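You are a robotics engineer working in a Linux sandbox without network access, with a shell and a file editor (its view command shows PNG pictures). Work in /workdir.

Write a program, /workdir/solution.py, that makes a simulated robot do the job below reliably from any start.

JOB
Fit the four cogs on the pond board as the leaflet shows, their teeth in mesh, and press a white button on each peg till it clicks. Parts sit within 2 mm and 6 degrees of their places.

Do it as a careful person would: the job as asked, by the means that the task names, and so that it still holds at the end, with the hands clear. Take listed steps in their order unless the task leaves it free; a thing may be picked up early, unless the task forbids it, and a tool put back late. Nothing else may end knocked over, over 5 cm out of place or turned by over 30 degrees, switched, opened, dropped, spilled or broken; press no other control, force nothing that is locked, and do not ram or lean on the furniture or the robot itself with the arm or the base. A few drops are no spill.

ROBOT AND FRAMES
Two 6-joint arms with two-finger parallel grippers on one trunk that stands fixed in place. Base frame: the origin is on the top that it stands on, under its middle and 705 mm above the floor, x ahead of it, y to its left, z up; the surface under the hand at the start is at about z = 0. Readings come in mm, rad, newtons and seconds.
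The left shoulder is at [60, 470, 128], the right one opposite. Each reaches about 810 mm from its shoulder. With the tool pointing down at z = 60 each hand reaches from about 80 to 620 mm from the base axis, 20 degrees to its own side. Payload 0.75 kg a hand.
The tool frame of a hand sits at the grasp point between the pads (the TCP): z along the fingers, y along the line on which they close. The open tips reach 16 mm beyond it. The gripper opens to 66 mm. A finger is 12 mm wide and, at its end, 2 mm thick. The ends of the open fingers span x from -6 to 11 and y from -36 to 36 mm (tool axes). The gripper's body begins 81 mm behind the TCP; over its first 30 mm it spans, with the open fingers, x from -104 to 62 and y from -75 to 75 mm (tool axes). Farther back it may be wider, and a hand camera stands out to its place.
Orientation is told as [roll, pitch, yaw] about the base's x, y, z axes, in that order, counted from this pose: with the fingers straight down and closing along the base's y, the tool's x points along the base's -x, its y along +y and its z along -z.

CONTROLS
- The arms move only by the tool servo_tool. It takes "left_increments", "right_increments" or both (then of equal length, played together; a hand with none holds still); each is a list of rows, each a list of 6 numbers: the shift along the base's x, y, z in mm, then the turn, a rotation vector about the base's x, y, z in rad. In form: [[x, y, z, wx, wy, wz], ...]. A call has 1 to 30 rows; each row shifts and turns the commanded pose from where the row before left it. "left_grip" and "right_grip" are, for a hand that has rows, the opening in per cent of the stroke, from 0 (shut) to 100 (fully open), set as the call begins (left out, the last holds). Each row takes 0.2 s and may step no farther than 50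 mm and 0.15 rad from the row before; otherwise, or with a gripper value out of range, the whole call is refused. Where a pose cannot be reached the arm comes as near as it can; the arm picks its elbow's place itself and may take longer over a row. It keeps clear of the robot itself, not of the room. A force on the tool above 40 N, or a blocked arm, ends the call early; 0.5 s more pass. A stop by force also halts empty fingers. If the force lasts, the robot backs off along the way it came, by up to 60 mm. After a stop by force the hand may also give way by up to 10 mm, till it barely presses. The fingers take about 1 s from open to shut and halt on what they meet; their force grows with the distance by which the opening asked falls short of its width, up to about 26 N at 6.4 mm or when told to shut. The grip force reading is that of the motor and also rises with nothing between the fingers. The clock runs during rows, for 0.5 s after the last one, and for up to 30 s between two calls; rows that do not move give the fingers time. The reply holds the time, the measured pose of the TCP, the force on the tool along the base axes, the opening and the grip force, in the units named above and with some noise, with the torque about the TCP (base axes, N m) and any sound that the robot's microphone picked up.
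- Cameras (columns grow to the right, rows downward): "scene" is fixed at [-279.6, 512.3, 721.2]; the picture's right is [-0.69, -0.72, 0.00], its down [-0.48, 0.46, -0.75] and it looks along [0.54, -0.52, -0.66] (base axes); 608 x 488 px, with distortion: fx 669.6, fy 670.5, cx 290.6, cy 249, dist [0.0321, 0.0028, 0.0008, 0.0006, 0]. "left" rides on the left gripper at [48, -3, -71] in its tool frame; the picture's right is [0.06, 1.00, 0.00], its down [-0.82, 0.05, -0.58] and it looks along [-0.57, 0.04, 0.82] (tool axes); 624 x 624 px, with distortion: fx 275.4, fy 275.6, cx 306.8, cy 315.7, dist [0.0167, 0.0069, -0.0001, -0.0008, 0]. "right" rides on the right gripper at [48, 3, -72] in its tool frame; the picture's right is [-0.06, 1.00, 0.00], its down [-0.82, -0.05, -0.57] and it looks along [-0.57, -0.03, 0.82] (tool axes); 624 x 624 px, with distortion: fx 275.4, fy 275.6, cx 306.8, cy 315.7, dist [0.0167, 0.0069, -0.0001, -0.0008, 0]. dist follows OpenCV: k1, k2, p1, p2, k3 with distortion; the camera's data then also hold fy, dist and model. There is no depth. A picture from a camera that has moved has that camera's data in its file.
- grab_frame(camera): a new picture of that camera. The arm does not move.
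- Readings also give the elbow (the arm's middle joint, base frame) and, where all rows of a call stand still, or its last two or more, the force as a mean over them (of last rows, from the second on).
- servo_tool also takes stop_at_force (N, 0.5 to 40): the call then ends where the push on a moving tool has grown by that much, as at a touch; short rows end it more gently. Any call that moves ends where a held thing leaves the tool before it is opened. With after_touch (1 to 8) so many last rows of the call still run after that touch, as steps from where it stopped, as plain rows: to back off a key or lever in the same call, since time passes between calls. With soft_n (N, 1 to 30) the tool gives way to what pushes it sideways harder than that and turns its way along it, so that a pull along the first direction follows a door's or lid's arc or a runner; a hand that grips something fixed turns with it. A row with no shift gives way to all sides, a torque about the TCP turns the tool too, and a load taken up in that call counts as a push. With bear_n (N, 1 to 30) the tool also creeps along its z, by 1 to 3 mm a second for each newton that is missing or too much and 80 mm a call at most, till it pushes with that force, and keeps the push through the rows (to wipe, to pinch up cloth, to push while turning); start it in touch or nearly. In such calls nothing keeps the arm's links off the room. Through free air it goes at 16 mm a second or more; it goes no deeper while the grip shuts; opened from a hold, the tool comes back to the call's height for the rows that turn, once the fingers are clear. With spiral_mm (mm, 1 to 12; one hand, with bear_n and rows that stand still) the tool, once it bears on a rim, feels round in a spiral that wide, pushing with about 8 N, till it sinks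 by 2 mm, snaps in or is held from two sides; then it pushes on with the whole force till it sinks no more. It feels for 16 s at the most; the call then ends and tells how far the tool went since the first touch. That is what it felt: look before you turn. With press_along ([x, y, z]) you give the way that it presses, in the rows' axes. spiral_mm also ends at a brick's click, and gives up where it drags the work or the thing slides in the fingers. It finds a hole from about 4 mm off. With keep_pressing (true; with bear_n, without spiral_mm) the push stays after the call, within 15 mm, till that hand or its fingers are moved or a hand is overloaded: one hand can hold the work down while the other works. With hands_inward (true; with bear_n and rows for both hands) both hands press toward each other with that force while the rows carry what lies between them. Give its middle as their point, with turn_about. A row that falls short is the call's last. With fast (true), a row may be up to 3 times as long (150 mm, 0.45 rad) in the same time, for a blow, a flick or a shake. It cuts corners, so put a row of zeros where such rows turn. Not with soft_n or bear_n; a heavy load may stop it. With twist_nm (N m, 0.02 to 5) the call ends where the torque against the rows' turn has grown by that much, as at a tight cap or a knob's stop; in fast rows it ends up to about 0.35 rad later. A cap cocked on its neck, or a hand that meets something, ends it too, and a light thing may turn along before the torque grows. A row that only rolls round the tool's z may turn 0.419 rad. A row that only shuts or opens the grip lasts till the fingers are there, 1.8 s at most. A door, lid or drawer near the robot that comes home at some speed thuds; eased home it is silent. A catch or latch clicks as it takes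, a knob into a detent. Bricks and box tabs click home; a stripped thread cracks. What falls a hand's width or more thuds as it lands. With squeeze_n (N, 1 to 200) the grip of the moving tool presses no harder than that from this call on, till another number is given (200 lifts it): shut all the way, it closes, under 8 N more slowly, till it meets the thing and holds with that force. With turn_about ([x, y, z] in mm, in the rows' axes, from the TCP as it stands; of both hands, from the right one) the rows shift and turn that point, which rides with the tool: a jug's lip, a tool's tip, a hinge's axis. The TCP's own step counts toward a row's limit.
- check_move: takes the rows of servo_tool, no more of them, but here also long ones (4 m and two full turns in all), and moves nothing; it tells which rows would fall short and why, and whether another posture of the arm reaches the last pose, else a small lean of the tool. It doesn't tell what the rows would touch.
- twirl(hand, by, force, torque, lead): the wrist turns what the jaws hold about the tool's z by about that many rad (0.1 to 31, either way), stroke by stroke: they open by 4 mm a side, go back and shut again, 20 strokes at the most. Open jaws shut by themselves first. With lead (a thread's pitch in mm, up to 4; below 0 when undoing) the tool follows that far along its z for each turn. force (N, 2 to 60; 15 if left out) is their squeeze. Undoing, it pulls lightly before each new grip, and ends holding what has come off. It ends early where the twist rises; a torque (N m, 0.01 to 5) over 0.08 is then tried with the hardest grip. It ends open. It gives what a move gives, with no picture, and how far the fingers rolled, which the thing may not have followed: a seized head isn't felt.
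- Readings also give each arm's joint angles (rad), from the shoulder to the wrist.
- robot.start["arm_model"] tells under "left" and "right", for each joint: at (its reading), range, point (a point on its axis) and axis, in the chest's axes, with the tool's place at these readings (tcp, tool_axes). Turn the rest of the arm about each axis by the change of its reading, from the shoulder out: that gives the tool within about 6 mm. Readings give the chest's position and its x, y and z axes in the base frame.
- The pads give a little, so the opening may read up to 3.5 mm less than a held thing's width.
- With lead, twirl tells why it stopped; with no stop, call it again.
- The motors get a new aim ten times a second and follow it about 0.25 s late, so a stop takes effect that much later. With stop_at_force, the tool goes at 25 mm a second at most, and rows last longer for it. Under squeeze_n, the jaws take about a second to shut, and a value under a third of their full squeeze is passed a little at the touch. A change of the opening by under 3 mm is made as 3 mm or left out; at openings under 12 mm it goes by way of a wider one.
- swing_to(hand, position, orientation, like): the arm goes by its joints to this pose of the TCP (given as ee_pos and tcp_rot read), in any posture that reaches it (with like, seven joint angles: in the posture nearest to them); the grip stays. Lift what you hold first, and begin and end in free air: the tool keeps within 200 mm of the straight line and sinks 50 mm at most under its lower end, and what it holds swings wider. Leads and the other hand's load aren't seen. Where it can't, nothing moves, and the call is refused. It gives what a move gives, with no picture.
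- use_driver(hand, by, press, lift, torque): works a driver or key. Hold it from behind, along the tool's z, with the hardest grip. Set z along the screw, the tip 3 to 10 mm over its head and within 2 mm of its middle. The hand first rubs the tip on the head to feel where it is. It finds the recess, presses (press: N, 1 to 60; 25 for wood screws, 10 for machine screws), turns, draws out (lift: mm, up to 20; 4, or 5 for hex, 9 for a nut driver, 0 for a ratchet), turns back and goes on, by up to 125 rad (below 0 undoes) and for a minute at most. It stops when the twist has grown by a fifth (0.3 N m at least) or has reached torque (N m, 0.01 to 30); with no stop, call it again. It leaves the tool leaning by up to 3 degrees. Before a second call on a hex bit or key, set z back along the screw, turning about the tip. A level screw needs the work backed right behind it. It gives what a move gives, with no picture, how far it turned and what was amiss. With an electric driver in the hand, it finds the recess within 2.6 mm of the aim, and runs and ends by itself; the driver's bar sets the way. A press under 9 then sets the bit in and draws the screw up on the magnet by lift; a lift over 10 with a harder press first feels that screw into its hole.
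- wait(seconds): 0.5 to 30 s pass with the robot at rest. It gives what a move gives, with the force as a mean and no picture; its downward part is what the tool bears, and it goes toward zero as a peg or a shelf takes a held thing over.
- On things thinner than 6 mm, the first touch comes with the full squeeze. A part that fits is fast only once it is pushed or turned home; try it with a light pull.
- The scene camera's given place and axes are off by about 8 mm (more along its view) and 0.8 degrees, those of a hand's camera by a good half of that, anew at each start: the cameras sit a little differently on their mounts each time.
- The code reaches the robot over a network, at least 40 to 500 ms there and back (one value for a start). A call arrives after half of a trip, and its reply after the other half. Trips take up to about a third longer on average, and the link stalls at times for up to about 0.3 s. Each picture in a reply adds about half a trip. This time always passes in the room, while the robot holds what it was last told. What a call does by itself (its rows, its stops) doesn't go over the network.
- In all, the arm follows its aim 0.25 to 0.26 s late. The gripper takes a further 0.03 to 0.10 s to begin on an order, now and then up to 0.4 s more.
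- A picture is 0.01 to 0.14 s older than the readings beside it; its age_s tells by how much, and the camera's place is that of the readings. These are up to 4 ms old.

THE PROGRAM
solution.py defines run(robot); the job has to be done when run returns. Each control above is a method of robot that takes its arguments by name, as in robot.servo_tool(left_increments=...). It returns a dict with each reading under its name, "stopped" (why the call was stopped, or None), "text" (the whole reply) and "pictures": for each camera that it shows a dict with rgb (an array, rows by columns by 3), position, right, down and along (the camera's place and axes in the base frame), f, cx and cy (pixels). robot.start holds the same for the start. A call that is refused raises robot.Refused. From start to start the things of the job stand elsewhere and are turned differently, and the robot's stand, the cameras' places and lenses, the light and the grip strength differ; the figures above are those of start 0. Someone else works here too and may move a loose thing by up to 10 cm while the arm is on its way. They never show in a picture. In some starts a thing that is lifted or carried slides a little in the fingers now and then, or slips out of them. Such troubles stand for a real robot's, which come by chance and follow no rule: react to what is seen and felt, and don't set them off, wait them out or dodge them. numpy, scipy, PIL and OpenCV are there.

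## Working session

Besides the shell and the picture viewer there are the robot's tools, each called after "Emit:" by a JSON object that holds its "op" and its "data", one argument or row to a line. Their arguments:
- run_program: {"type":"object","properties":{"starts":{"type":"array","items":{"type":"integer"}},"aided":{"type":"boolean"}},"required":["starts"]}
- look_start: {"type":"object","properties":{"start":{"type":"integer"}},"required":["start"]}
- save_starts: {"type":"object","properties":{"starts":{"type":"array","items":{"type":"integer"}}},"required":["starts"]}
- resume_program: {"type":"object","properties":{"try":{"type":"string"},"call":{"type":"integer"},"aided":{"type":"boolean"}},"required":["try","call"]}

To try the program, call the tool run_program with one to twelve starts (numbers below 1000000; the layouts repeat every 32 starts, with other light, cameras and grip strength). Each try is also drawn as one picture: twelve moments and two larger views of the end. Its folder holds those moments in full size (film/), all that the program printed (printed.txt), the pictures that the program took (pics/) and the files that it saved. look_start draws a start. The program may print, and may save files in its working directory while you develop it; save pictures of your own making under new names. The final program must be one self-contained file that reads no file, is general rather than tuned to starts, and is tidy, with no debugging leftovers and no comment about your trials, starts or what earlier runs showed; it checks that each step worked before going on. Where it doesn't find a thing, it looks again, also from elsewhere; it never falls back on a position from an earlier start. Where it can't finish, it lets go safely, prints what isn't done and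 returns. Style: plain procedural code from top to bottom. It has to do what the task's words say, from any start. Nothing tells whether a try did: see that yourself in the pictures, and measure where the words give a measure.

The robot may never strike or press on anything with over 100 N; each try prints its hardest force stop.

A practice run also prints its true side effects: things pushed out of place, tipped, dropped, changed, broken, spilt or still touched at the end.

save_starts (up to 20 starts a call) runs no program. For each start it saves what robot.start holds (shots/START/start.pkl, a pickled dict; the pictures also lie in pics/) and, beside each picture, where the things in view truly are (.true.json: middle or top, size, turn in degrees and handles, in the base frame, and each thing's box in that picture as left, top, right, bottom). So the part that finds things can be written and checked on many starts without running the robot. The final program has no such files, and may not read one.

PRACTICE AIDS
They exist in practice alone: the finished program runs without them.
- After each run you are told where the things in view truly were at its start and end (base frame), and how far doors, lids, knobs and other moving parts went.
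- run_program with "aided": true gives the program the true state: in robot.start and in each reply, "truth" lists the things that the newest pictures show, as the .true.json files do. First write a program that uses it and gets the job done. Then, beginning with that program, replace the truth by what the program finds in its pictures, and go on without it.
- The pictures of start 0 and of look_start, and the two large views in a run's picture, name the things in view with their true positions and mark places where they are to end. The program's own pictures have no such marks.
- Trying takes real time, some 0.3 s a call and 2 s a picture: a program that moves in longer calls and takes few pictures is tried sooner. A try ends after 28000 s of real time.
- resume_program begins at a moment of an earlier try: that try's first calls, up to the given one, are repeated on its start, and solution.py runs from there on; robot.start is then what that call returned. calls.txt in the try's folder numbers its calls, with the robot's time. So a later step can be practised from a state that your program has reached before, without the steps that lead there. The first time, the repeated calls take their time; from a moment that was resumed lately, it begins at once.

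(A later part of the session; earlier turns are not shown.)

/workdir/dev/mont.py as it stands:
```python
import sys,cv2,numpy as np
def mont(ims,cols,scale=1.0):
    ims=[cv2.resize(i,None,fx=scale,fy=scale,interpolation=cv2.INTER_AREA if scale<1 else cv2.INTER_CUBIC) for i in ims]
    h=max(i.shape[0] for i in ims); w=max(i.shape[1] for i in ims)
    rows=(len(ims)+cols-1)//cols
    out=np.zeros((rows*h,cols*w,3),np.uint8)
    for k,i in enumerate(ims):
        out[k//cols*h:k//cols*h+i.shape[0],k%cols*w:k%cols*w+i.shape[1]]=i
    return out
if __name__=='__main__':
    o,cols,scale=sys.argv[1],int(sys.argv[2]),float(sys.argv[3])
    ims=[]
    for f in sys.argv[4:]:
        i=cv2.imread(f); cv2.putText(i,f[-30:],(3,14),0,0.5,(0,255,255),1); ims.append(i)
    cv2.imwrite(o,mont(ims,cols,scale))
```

View /workdir/view/a.png

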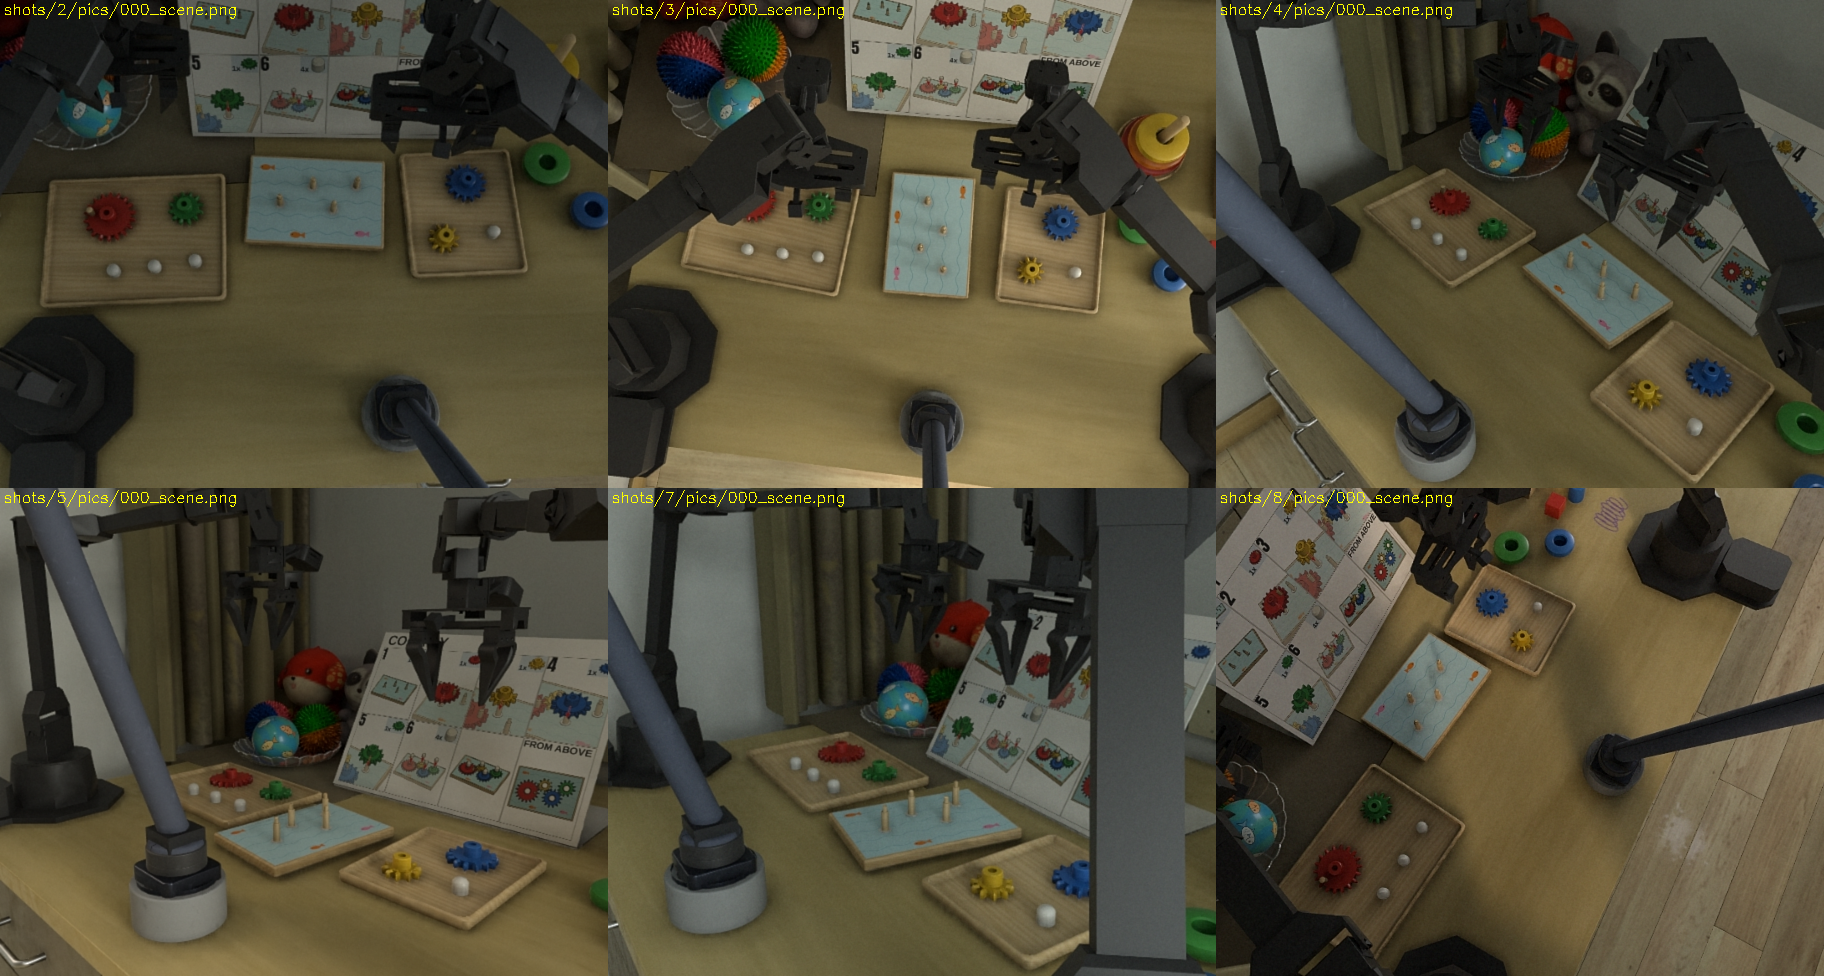

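View /workdir/view/b.png

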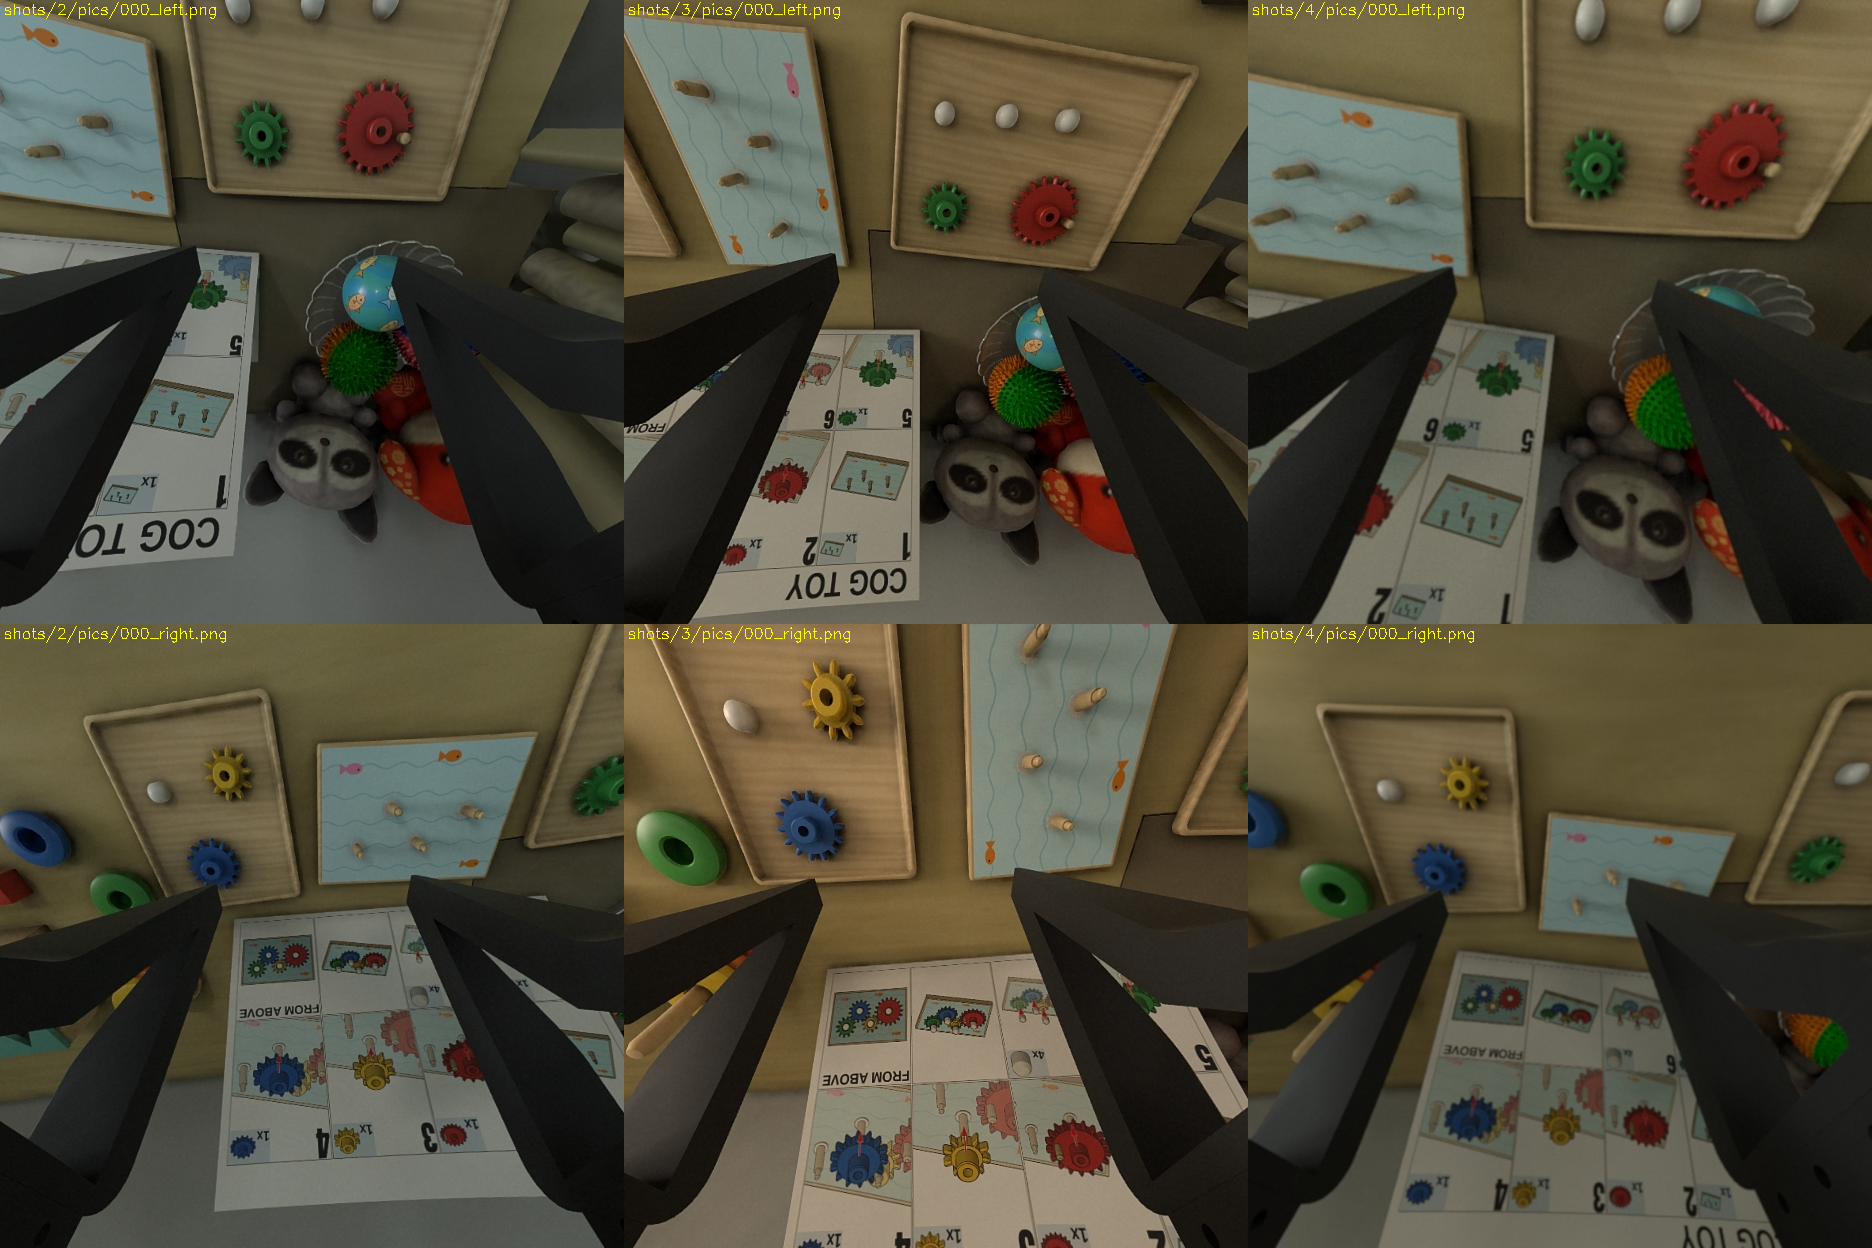

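```bash
cd /workdir; pip list 2>/dev/null | head -40; cat > dev/lib0.py <<'E'
import numpy as np, cv2, pickle
from scipy.spatial.transform import Rotation as Rot
R0=np.diag([-1.,1.,-1.])
def ori(rpy): return Rot.from_euler('xyz',rpy).as_matrix()@R0
def pose(r,h): return np.array(r[h+'_ee_pos'],float), ori(r[h+'_tcp_rot'])
LOG=[]
def brief(r,h):
    return f"t={r['t']:.1f} p={r[h+'_ee_pos']} r={r[h+'_tcp_rot']} F={r[h+'_ft_force']} T={r[h+'_ft_torque']} w={r[h+'_gripper_width']} g={r[h+'_grasp_force']} stop={r['stopped']} pics={list(r.get('pictures',{}))}"
def rows_to(dp,dw,step=30,turn=0.12):
    n=int(max(1,np.ceil(np.linalg.norm(dp)/step),np.ceil(np.linalg.norm(dw)/turn)))
    return [list(map(float,np.r_[dp,dw]/n))]*n
class S: pass
def init(robot):
    s=S(); s.robot=robot; s.r=robot.start; s.cmd={h:pose(s.r,h) for h in('left','right')}; return s
def go(s,h,p,R=None,grip=None,step=30,**kw):
    p0,Ra=s.cmd[h]
    if R is None: R=Ra
    p=np.array(p,float)
    rows=rows_to(p-p0,Rot.from_matrix(R@Ra.T).as_rotvec(),step)
    a={h+'_increments':rows}
    if grip is not None: a[h+'_grip']=grip
    s.r=s.robot.servo_tool(**a,**kw); s.cmd[h]=(p,R)
    print('go',h,p.round(1),brief(s.r,h))
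    return s.r
def snap(s,c,name):
    r=s.robot.grab_frame(camera=c)
    LOG.append((name,c,r))
    return r
def dump(): pickle.dump(LOG,open('log.pkl','wb'))
E
cat dev/lib0.py > solution.py; cat >> solution.py <<'E'
def run(robot):
    s=init(robot)
    T={}
    for t in robot.start['truth']: T.setdefault(t['name'],[]).append(np.array(t['centre']))
    print(T)
    b=T['cog board'][0]
    r=go(s,'right',[300,-220,250],ori([0,0,0]))
    print(r['text']); print(r.keys())
    L=T['leaflet'][0]
    for y in (130,40):
        go(s,'left',[L[0]-170,L[1]+y,230],ori([0,-0.5,0]),grip=100); r=snap(s,'left','leaf')
    print(r['text']); print(r.keys())
    go(s,'left',[L[0]-150,L[1]+120,130],ori([0,-0.5,0]),grip=100); snap(s,'left','leaf')
    go(s,'left',[b[0]+20,b[1],180],ori([0,0,0])); snap(s,'left','board')
    for dx,dy,z in [(60,0,140),(40,0,110),(20,0,90),(0,0,80),(0,40,80),(0,-40,80),(-30,0,80)]:
        go(s,'left',[b[0]+dx,b[1]+dy,z]); snap(s,'left','board')
    for n in ['green cog','red cog','peg button']:
        c=max(T[n],key=lambda c:c[1])
        for dx,z in [(50,90),(20,65),(0,60)]:
            go(s,'left',[c[0]+dx,c[1],z]); snap(s,'left',n)
    go(s,'left',[300,250,200]); snap(s,'scene','sc')
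    for y in (-130,-60):
        go(s,'right',[L[0]-170,L[1]+y,230],ori([0,-0.5,0]),grip=100); r=snap(s,'right','leaf')
    go(s,'right',[L[0]-130,L[1]-130,130],ori([0,-0.5,0]),grip=100); snap(s,'right','leaf')
    go(s,'right',[300,-150,150],ori([0,0,0]))
    for n in ['yellow cog','blue cog','peg button']:
        c=min(T[n],key=lambda c:c[1])
        for dx,z in [(50,90),(20,65),(0,60)]:
            go(s,'right',[c[0]+dx,c[1],z]); snap(s,'right',n)
    go(s,'right',[300,-150,150],ori([0,0,0]))
    for g in (60,30,0):
        go(s,'right',[300,-150,150],grip=g); snap(s,'right','fingers')
    dump()
E
```

```text
(no output)
```

Emit:
{"op": "run_program", "data": {
  "starts": [2],
  "aided": true
}}

```text
start 2: the program ran to its end; ended at 72 s after 75 calls; force stops 0; side effects: none; picture: runs/004_start2/film.png
truly, at the start (base frame, mm): cog board middle [319.0, 95.0, 26.0], turned -96.0 degrees; red cog middle [311.0, 408.0, 20.0], turned 80.0 degrees; yellow cog middle [251.0, -93.0, 18.0], turned 20.0 degrees; blue cog middle [339.0, -137.0, 18.0], turned 64.0 degrees; green cog middle [319.0, 293.0, 18.0], turned 42.0 degrees; peg button middle [225.0, 399.0, 15.0], turned -90.0 degrees; peg button middle [229.0, 339.0, 15.0], turned -90.0 degrees; peg button middle [234.0, 279.0, 15.0], turned -90.0 degrees; peg button middle [257.0, -167.0, 15.0], turned -90.0 degrees; wooden play tray middle [293.0, -125.0, 7.0], turned -90.0 degrees; teal fish ball middle [478.0, 434.0, 52.0], turned -90.0 degrees; wooden play tray middle [275.0, 369.0, 7.0], turned -90.0 degrees; leaflet middle [527.0, 67.0, 133.0], turned -94.0 degrees; green and orange spiky ball middle [579.0, 419.0, 59.0], turned 11.0 degrees; pink and blue spiky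 ball middle [536.0, 519.0, 59.0], turned 13.0 degrees; clear scalloped dish middle [531.0, 458.0, 15.0], turned -90.0 degrees
truly, at the end (base frame, mm): cog board middle [319.0, 95.0, 26.0], turned -96.0 degrees; red cog middle [311.0, 408.0, 20.0], turned 80.0 degrees; yellow cog middle [251.0, -93.0, 18.0], turned 20.0 degrees; blue cog middle [339.0, -137.0, 18.0], turned 64.0 degrees; green cog middle [288.0, 333.0, 18.0], turned 44.0 degrees; peg button middle [225.0, 399.0, 15.0], turned -90.0 degrees; peg button middle [229.0, 339.0, 15.0], turned -90.0 degrees; peg button middle [234.0, 279.0, 15.0], turned -90.0 degrees; peg button middle [257.0, -167.0, 15.0], turned -90.0 degrees; wooden play tray middle [293.0, -125.0, 7.0], turned -90.0 degrees; green stacking ring middle [365.0, -265.0, 9.0], turned -90.0 degrees; blue stacking ring middle [285.0, -320.0, 9.0], turned -90.0 degrees; wooden play tray middle [275.0, 369.0, 7.0], turned -90.0 degrees; yellow stacking ring middle [500.0, -275.0, 61.0], turned -90.0 degrees; orange stacking ring middle [500.0, -275.0, 43.0], turned -90.0 degrees; red stacking ring middle [500.0, -275.0, 25.0], turned -90.0 degrees
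truly, parts that move: top grey drawer slides from 0 (shut) to 296 (open) mm: 0 at the start, 0 to 0 on the way, 0 at the end; left birch drawer slides from 0 (shut) to 304 (open) mm: 0 at the start, 0 to 0 on the way, 0 at the end
t [357.   7. 230.] t=45.1 p=[354.7, 3.5, 232.9] r=[0.005, -0.496, 0.003] F=[-5.9, -14.4, -6.4] T=[0.17, 0.0, 0.03] w=66.0 g=0.0 stop=None pics=[]
go right [397. -63. 130.] t=47.3 p=[392.9, -64.6, 118.4] r=[-0.023, -0.48, 0.023] F=[5.9, 10.9, -0.2] T=[-0.06, 0.14, -0.06] w=66.0 g=0.0 stop=None pics=[]
go right [ 300. -150.  150.] t=49.6 p=[299.4, -150.8, 146.1] r=[-0.009, 0.0, 0.0] F=[6.0, 7.6, 0.8] T=[0.11, -0.1, -0.02] w=66.0 g=0.1 stop=None pics=[]
go right [301. -93.  90.] t=50.9 p=[296.1, -101.7, 95.6] r=[0.0, -0.002, -0.002] F=[-4.1, -7.1, -2.5] T=[-0.18, 0.09, -0.01] w=66.0 g=0.1 stop=None pics=[]
go right [271. -93.  65.] t=52.6 p=[269.6, -97.0, 69.4] r=[0.003, -0.004, -0.001] F=[3.2, 4.3, 1.1] T=[-0.13, 0.11, -0.01] w=66.0 g=0.0 stop=None pics=[]
go right [251. -93.  60.] t=54.0 p=[248.8, -98.2, 56.3] r=[-0.014, 0.005, -0.002] F=[3.8, 7.7, -0.4] T=[-0.16, 0.14, -0.02] w=66.0 g=0.1 stop=None pics=[]
go right [ 389. -137.   90.] t=56.4 p=[384.4, -142.4, 94.7] r=[0.007, -0.006, 0.0] F=[-6.7, -8.0, -1.0] T=[0.03, -0.15, -0.02] w=66.0 g=0.1 stop=None pics=[]
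go right [ 359. -137.   65.] t=58.1 p=[357.4, -141.8, 59.5] r=[-0.011, 0.012, 0.0] F=[5.9, 7.4, -1.1] T=[-0.12, 0.06, 0.02] w=66.0 g=0.0 stop=None pics=[]
go right [ 339. -137.   60.] t=59.5 p=[337.4, -142.4, 53.7] r=[-0.012, 0.012, -0.002] F=[7.1, 7.9, -0.9] T=[-0.12, 0.08, 0.01] w=66.0 g=0.0 stop=None pics=[]
go right [ 307. -167.   90.] t=61.3 p=[307.1, -169.7, 86.8] r=[-0.005, 0.005, -0.002] F=[6.3, 5.9, -1.6] T=[0.17, -0.12, 0.01] w=66.0 g=0.1 stop=None pics=[]
go right [ 277. -167.   65.] t=63.0 p=[275.4, -171.3, 64.0] r=[-0.01, 0.009, -0.002] F=[5.6, 7.8, 0.1] T=[-0.11, 0.13, -0.03] w=66.0 g=0.1 stop=None pics=[]
go right [ 257. -167.   60.] t=64.4 p=[255.6, -172.3, 59.8] r=[-0.008, 0.007, -0.002] F=[4.5, 7.8, -0.9] T=[-0.15, 0.06, 0.01] w=66.0 g=0.1 stop=None pics=[]
go right [ 300. -150.  150.] t=66.4 p=[296.2, -154.7, 151.0] r=[0.005, 0.002, 0.004] F=[-3.8, -4.8, -2.7] T=[0.09, -0.15, 0.0] w=66.0 g=0.1 stop=None pics=[]
go right [ 300. -150.  150.] t=67.8 p=[296.5, -153.9, 153.1] r=[0.005, 0.002, 0.004] F=[-3.8, -4.5, -3.0] T=[0.11, -0.17, -0.01] w=40.0 g=0.0 stop=None pics=[]
go right [ 300. -150.  150.] t=69.6 p=[296.7, -153.9, 153.5] r=[0.005, 0.002, 0.004] F=[-4.6, -4.7, -3.7] T=[0.1, -0.14, 0.01] w=20.0 g=0.0 stop=None pics=[]
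go right [ 300. -150.  150.] t=71.4 p=[296.9, -154.1, 153.8] r=[0.005, 0.002, 0.004] F=[-2.8, -3.3, -2.4] T=[0.09, -0.14, -0.03] w=0.0 g=25.5 stop=None pics=[]
```

```bash
cd /workdir; ls runs/004_start2 runs/004_start2/pics | head -100; cut -c1-260 runs/004_start2/printed.txt | head -75; head -8 runs/004_start2/calls.txt
```

```text
runs/004_start2:
calls.txt
film
film.png
log.pkl
pics
printed.txt
solution.py

runs/004_start2/pics:
000_left.json
000_left.png
000_right.json
000_right.png
000_scene.json
000_scene.png
003_left.json
003_left.png
006_left.json
006_left.png
008_left.json
008_left.png
010_left.json
010_left.png
013_left.json
013_left.png
015_left.json
015_left.png
017_left.json
017_left.png
019_left.json
019_left.png
022_left.json
022_left.png
024_left.json
024_left.png
026_left.json
026_left.png
029_left.json
029_left.png
031_left.json
031_left.png
033_left.json
033_left.png
036_left.json
036_left.png
038_left.json
038_left.png
040_left.json
040_left.png
042_left.json
042_left.png
045_left.json
045_left.png
047_left.json
047_left.png
050_scene.json
050_scene.png
052_right.json
052_right.png
054_right.json
054_right.png
057_right.json
057_right.png
060_right.json
060_right.png
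063_right.json
063_right.png
065_right.json
065_right.png
067_right.json
067_right.png
070_right.json
070_right.png
072_right.json
072_right.png
074_right.json
074_right.png
076_right.json
076_right.png
079_right.json
079_right.png
082_right.json
082_right.png
085_right.json
085_right.png
087_right.json
087_right.png
{'cog board': [array([319.,  95.,  26.])], 'red cog': [array([311., 408.,  20.])], 'yellow cog': [array([251., -93.,  18.])], 'blue cog': [array([ 339., -137.,   18.])], 'green cog': [array([319., 293.,  18.])], 'peg button': [array([225., 399.,  15.]), array(
go right [ 300. -220.  250.] t=2.1 p=[301.5, -218.5, 250.4] r=[-0.005, 0.014, 0.0] F=[5.6, 7.5, 4.1] T=[-0.16, 0.07, -0.02] w=66.0 g=0.1 stop=None pics=[]
t: 2.1
left_ee_pos: [349.9, 312.8, 276.0]
left_tcp_rot: [0.007, 0.009, -0.004]
left_ft_force: [2.6, -1.6, 2.0]
left_ft_torque: [0.07, 0.19, 0.0]
left_gripper_width: 66.0
left_grasp_force: 0.2
left_joint angles: [0.497, -0.08, 0.0, 1.504, -0.002, 1.728, 0.494]
left_elbow: [91.2, 453.1, 432.1]
right_ee_pos: [301.5, -218.5, 250.4]
right_tcp_rot: [-0.005, 0.014, 0.0]
right_ft_force: [5.6, 7.5, 4.1]
right_ft_torque: [-0.16, 0.07, -0.02]
right_gripper_width: 66.0
right_grasp_force: 0.1
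right_joint angles: [0.803, -0.024, 0.0, 1.527, 0.007, 1.653, 0.801]
right_elbow: [96.0, -433.1, 428.8]
right joints allow a turn about the tool's z of: [2.269, -3.84]
chest position: [0.1, -0.2, 128.1]
chest axes: [[1.0, 0.0, 0.0], [0.0, 1.0, 0.0], [0.0, 0.0, 1.0]]
dict_keys(['stopped', 'text', 't', 'left_ee_pos', 'left_tcp_rot', 'left_ft_force', 'left_ft_torque', 'left_gripper_width', 'left_grasp_force', 'left_joint angles', 'left_elbow', 'right_ee_pos', 'right_tcp_rot', 'right_ft_force', 'right_ft_torque', 'right_gripp
go left [357. 197. 230.] t=4.0 p=[355.8, 199.3, 235.5] r=[-0.009, -0.501, 0.005] F=[1.0, -0.5, 3.4] T=[0.11, 0.18, 0.11] w=66.0 g=0.1 stop=None pics=[]
go left [357. 107. 230.] t=5.8 p=[355.0, 110.2, 229.0] r=[0.002, -0.501, -0.005] F=[-3.6, 8.5, -4.0] T=[-0.19, -0.02, -0.06] w=66.0 g=0.2 stop=None pics=[]
taken
dict_keys(['stopped', 'text', 'taken', 'truth', 'pictures'])
go left [377. 187. 130.] t=8.1 p=[375.0, 186.4, 121.3] r=[0.025, -0.489, -0.016] F=[6.0, -7.2, -0.3] T=[0.1, 0.14, 0.1] w=66.0 g=0.1 stop=None pics=[]
go left [339.  95. 180.] t=10.4 p=[338.4, 99.0, 179.3] r=[0.005, -0.012, 0.002] F=[-6.2, 9.2, -3.0] T=[-0.09, -0.11, 0.0] w=66.0 g=0.0 stop=None pics=[]
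go left [379.  95. 140.] t=12.0 p=[373.4, 97.6, 139.3] r=[0.012, -0.002, 0.002] F=[-7.6, 8.1, -2.2] T=[0.16, 0.16, 0.02] w=66.0 g=0.1 stop=None pics=[]
go left [359.  95. 110.] t=13.6 p=[358.4, 97.3, 98.2] r=[0.026, 0.008, 0.002] F=[7.7, -7.3, 0.0] T=[0.17, 0.16, 0.02] w=66.0 g=0.0 stop=None pics=[]
go left [339.  95.  90.] t=15.1 p=[338.6, 97.2, 75.3] r=[0.033, 0.012, 0.002] F=[7.3, -9.4, 0.3] T=[0.12, 0.13, -0.02] w=66.0 g=0.1 stop=None pics=[]
go left [319.  95.  80.] t=16.6 p=[318.2, 97.9, 66.8] r=[0.031, 0.011, 0.002] F=[6.7, -10.0, -0.8] T=[0.15, 0.14, -0.01] w=66.0 g=0.0 stop=None pics=[]
go left [319. 135.  80.] t=18.2 p=[315.7, 135.2, 69.3] r=[0.028, 0.01, 0.004] F=[6.0, -8.2, -0.6] T=[0.15, 0.17, 0.05] w=66.0 g=0.2 stop=None pics=[]
go left [319.  55.  80.] t=20.1 p=[316.7, 59.8, 79.6] r=[0.005, -0.007, 0.002] F=[-5.1, 9.8, -2.3] T=[-0.2, -0.07, 0.01] w=66.0 g=0.0 stop=None pics=[]
go left [289.  95.  80.] t=21.8 p=[288.2, 97.4, 68.1] r=[0.031, 0.007, 0.001] F=[5.9, -9.0, -1.3] T=[0.14, 0.13, 0.03] w=66.0 g=0.1 stop=None pics=[]
go left [369. 293.  90.] t=24.7 p=[366.1, 292.6, 82.6] r=[0.015, 0.014, 0.0] F=[9.1, -4.7, -1.3] T=[0.14, 0.2, -0.02] w=66.0 g=0.1 stop=None pics=[]
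go left [339. 293.  65.] t=26.3 p=[337.5, 295.4, 59.8] r=[0.014, 0.012, 0.002] F=[7.7, -4.5, -0.8] T=[0.1, 0.17, -0.02] w=66.0 g=0.2 stop=None pics=[]
go left [319. 293.  60.] t=27.7 p=[317.4, 295.6, 55.7] r=[0.014, 0.011, 0.002] F=[7.5, -4.5, -1.8] T=[0.11, 0.2, -0.04] w=66.0 g=0.0 stop=None pics=[]
go left [361. 408.  90.] t=30.0 p=[354.7, 408.1, 82.4] r=[0.006, 0.021, -0.002] F=[-0.1, -0.1, -5.6] T=[-0.03, -0.25, -0.01] w=66.0 g=0.1 stop=None pics=[]
go left [331. 408.  65.] t=31.7 p=[328.9, 409.7, 63.4] r=[0.004, 0.012, 0.002] F=[8.2, -1.1, -1.4] T=[0.09, 0.21, -0.03] w=66.0 g=0.1 stop=None pics=[]
go left [311. 408.  60.] t=33.1 p=[309.6, 409.6, 58.5] r=[0.002, 0.011, 0.002] F=[7.7, -1.5, -1.3] T=[0.06, 0.19, -0.06] w=66.0 g=0.1 stop=None pics=[]
go left [275. 399.  90.] t=34.8 p=[275.7, 399.9, 89.3] r=[0.0, 0.0, 0.003] F=[7.6, -1.7, -0.6] T=[-0.05, -0.18, -0.02] w=66.0 g=0.2 stop=None pics=[]
go left [245. 399.  65.] t=36.4 p=[244.5, 400.3, 66.6] r=[0.001, 0.005, 0.004] F=[6.5, -2.0, 0.1] T=[0.01, 0.22, 0.03] w=66.0 g=0.0 stop=None pics=[]
go left [225. 399.  60.] t=37.9 p=[224.9, 400.0, 62.0] r=[0.001, 0.003, 0.004] F=[6.8, -2.0, 0.1] T=[0.01, 0.25, 0.02] w=66.0 g=0.0 stop=None pics=[]
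go left [300. 250. 200.] t=40.7 p=[297.4, 253.8, 200.1] r=[0.0, -0.009, 0.002] F=[-5.0, 5.2, -3.9] T=[-0.19, -0.07, 0.0] w=66.0 g=0.0 stop=None pics=[]
go right [357. -63. 230.] t=43.2 p=[353.8, -68.5, 233.7] r=[0.002, -0.49, 0.005] F=[-5.0, -10.1, -3.9] T=[-0.12, 0.15, -0.06] w=66.0 g=0.0 stop=None pics=[]
go right [357.   7. 230.] t=45.1 p=[354.7, 3.5, 232.9] r=[0.005, -0.496, 0.003] F=[-5.9, -14.4, -6.4] T=[0.17, 0.0, 0.03] w=66.0 g=0.0 stop=None pics=[]
go right [397. -63. 130.] t=47.3 p=[392.9, -64.6, 118.4] r=[-0.023, -0.48, 0.023] F=[5.9, 10.9, -0.2] T=[-0.06, 0.14, -0.06] w=66.0 g=0.0 stop=None pics=[]
go right [ 300. -150.  150.] t=49.6 p=[299.4, -150.8, 146.1] r=[-0.009, 0.0, 0.0] F=[6.0, 7.6, 0.8] T=[0.11, -0.1, -0.02] w=66.0 g=0.1 stop=None pics=[]
go right [301. -93.  90.] t=50.9 p=[296.1, -101.7, 95.6] r=[0.0, -0.002, -0.002] F=[-4.1, -7.1, -2.5] T=[-0.18, 0.09, -0.01] w=66.0 g=0.1 stop=None pics=[]
go right [271. -93.  65.] t=52.6 p=[269.6, -97.0, 69.4] r=[0.003, -0.004, -0.001] F=[3.2, 4.3, 1.1] T=[-0.13, 0.11, -0.01] w=66.0 g=0.0 stop=None pics=[]
go right [251. -93.  60.] t=54.0 p=[248.8, -98.2, 56.3] r=[-0.014, 0.005, -0.002] F=[3.8, 7.7, -0.4] T=[-0.16, 0.14, -0.02] w=66.0 g=0.1 stop=None pics=[]
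go right [ 389. -137.   90.] t=56.4 p=[384.4, -142.4, 94.7] r=[0.007, -0.006, 0.0] F=[-6.7, -8.0, -1.0] T=[0.03, -0.15, -0.02] w=66.0 g=0.1 stop=None pics=[]
go right [ 359. -137.   65.] t=58.1 p=[357.4, -141.8, 59.5] r=[-0.011, 0.012, 0.0] F=[5.9, 7.4, -1.1] T=[-0.12, 0.06, 0.02] w=66.0 g=0.0 stop=None pics=[]
go right [ 339. -137.   60.] t=59.5 p=[337.4, -142.4, 53.7] r=[-0.012, 0.012, -0.002] F=[7.1, 7.9, -0.9] T=[-0.12, 0.08, 0.01] w=66.0 g=0.0 stop=None pics=[]
go right [ 307. -167.   90.] t=61.3 p=[307.1, -169.7, 86.8] r=[-0.005, 0.005, -0.002] F=[6.3, 5.9, -1.6] T=[0.17, -0.12, 0.01] w=66.0 g=0.1 stop=None pics=[]
go right [ 277. -167.   65.] t=63.0 p=[275.4, -171.3, 64.0] r=[-0.01, 0.009, -0.002] F=[5.6, 7.8, 0.1] T=[-0.11, 0.13, -0.03] w=66.0 g=0.1 stop=None pics=[]
go right [ 257. -167.   60.] t=64.4 p=[255.6, -172.3, 59.8] r=[-0.008, 0.007, -0.002] F=[4.5, 7.8, -0.9] T=[-0.15, 0.06, 0.01] w=66.0 g=0.1 stop=None pics=[]
go right [ 300. -150.  150.] t=66.4 p=[296.2, -154.7, 151.0] r=[0.005, 0.002, 0.004] F=[-3.8, -4.8, -2.7] T=[0.09, -0.15, 0.0] w=66.0 g=0.1 stop=None pics=[]
go right [ 300. -150.  150.] t=67.8 p=[296.5, -153.9, 153.1] r=[0.005, 0.002, 0.004] F=[-3.8, -4.5, -3.0] T=[0.11, -0.17, -0.01] w=40.0 g=0.0 stop=None pics=[]
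go right [ 300. -150.  150.] t=69.6 p=[296.7, -153.9, 153.5] r=[0.005, 0.002, 0.004] F=[-4.6, -4.7, -3.7] T=[0.1, -0.14, 0.01] w=20.0 g=0.0 stop=None pics=[]
go right [ 300. -150.  150.] t=71.4 p=[296.9, -154.1, 153.8] r=[0.005, 0.002, 0.004] F=[-2.8, -3.3, -2.4] T=[0.09, -0.14, -0.03] w=0.0 g=25.5 stop=None pics=[]
1 2.1 s servo_tool
2 4.0 s servo_tool
3 4.3 s grab_frame
4 5.8 s servo_tool
5 6.1 s grab_frame
6 8.1 s servo_tool
7 8.5 s grab_frame
8 10.4 s servo_tool
```

View /workdir/runs/004_start2/film.png

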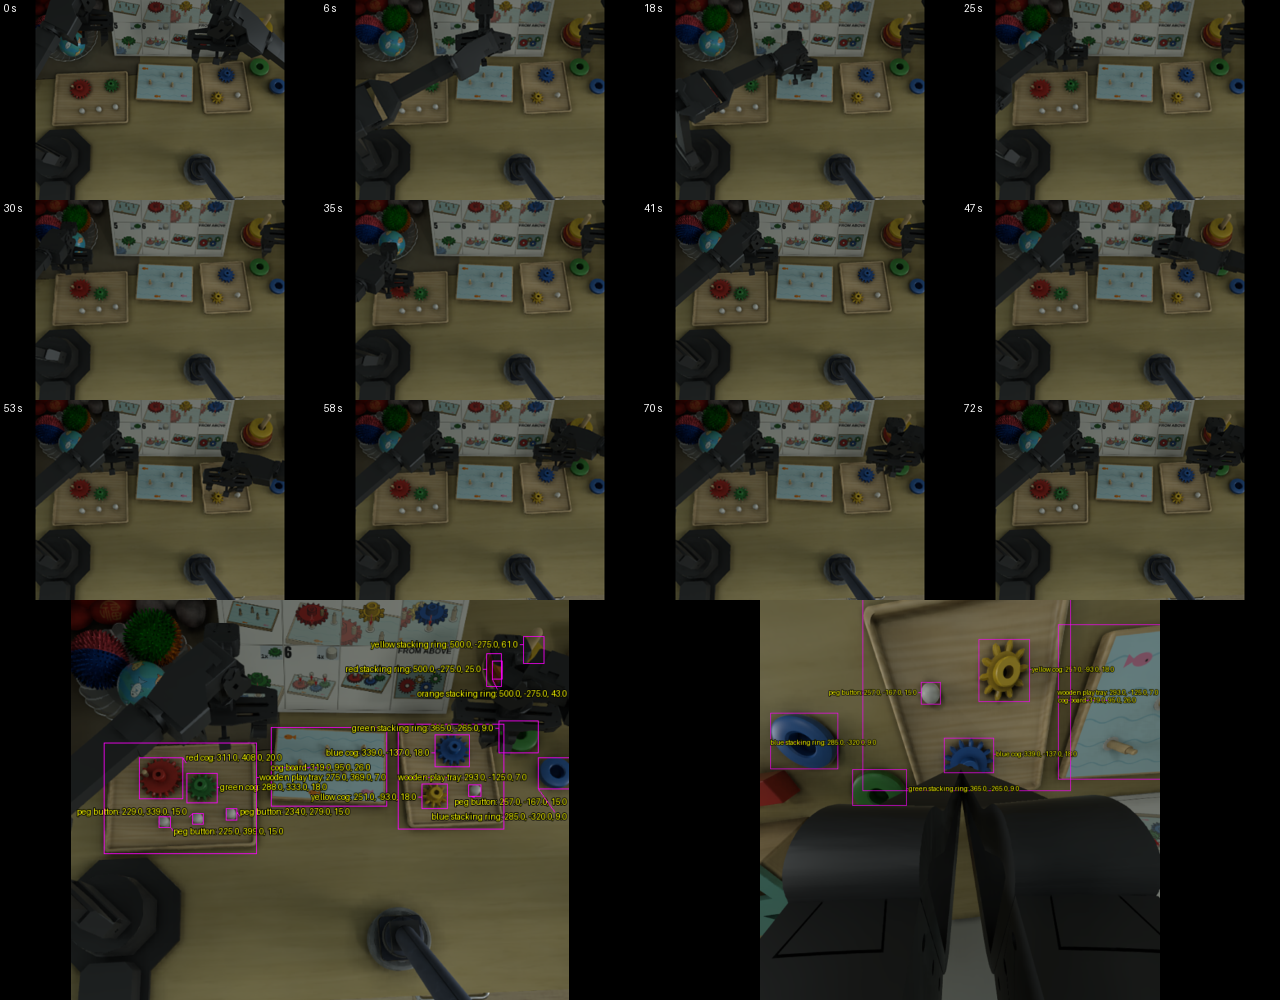

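```bash
cd /workdir; python3 - <<'E'
import pickle,cv2,sys
sys.path.insert(0,'dev')
from mont import mont
L=pickle.load(open('runs/004_start2/log.pkl','rb'))
im=lambda k: L[k][2]['pictures'][L[k][1]]['rgb'][:,:,::-1]
print([(k,l[0]) for k,l in enumerate(L)])
lf=[k for k,l in enumerate(L) if l[0]=='leaf']
cv2.imwrite('view/a.png',mont([cv2.convertScaleAbs(im(k)[::-1,::-1].copy(),alpha=1.5) for k in lf],3))
cv2.imwrite('view/b.png',mont([im(k) for k in [3,4,5,6,7,10]],3))
E
```

```text
[(0, 'leaf'), (1, 'leaf'), (2, 'leaf'), (3, 'board'), (4, 'board'), (5, 'board'), (6, 'board'), (7, 'board'), (8, 'board'), (9, 'board'), (10, 'board'), (11, 'green cog'), (12, 'green cog'), (13, 'green cog'), (14, 'red cog'), (15, 'red cog'), (16, 'red cog'), (17, 'peg button'), (18, 'peg button'), (19, 'peg button'), (20, 'sc'), (21, 'leaf'), (22, 'leaf'), (23, 'leaf'), (24, 'yellow cog'), (25, 'yellow cog'), (26, 'yellow cog'), (27, 'blue cog'), (28, 'blue cog'), (29, 'blue cog'), (30, 'peg button'), (31, 'peg button'), (32, 'peg button'), (33, 'fingers'), (34, 'fingers'), (35, 'fingers')]
```

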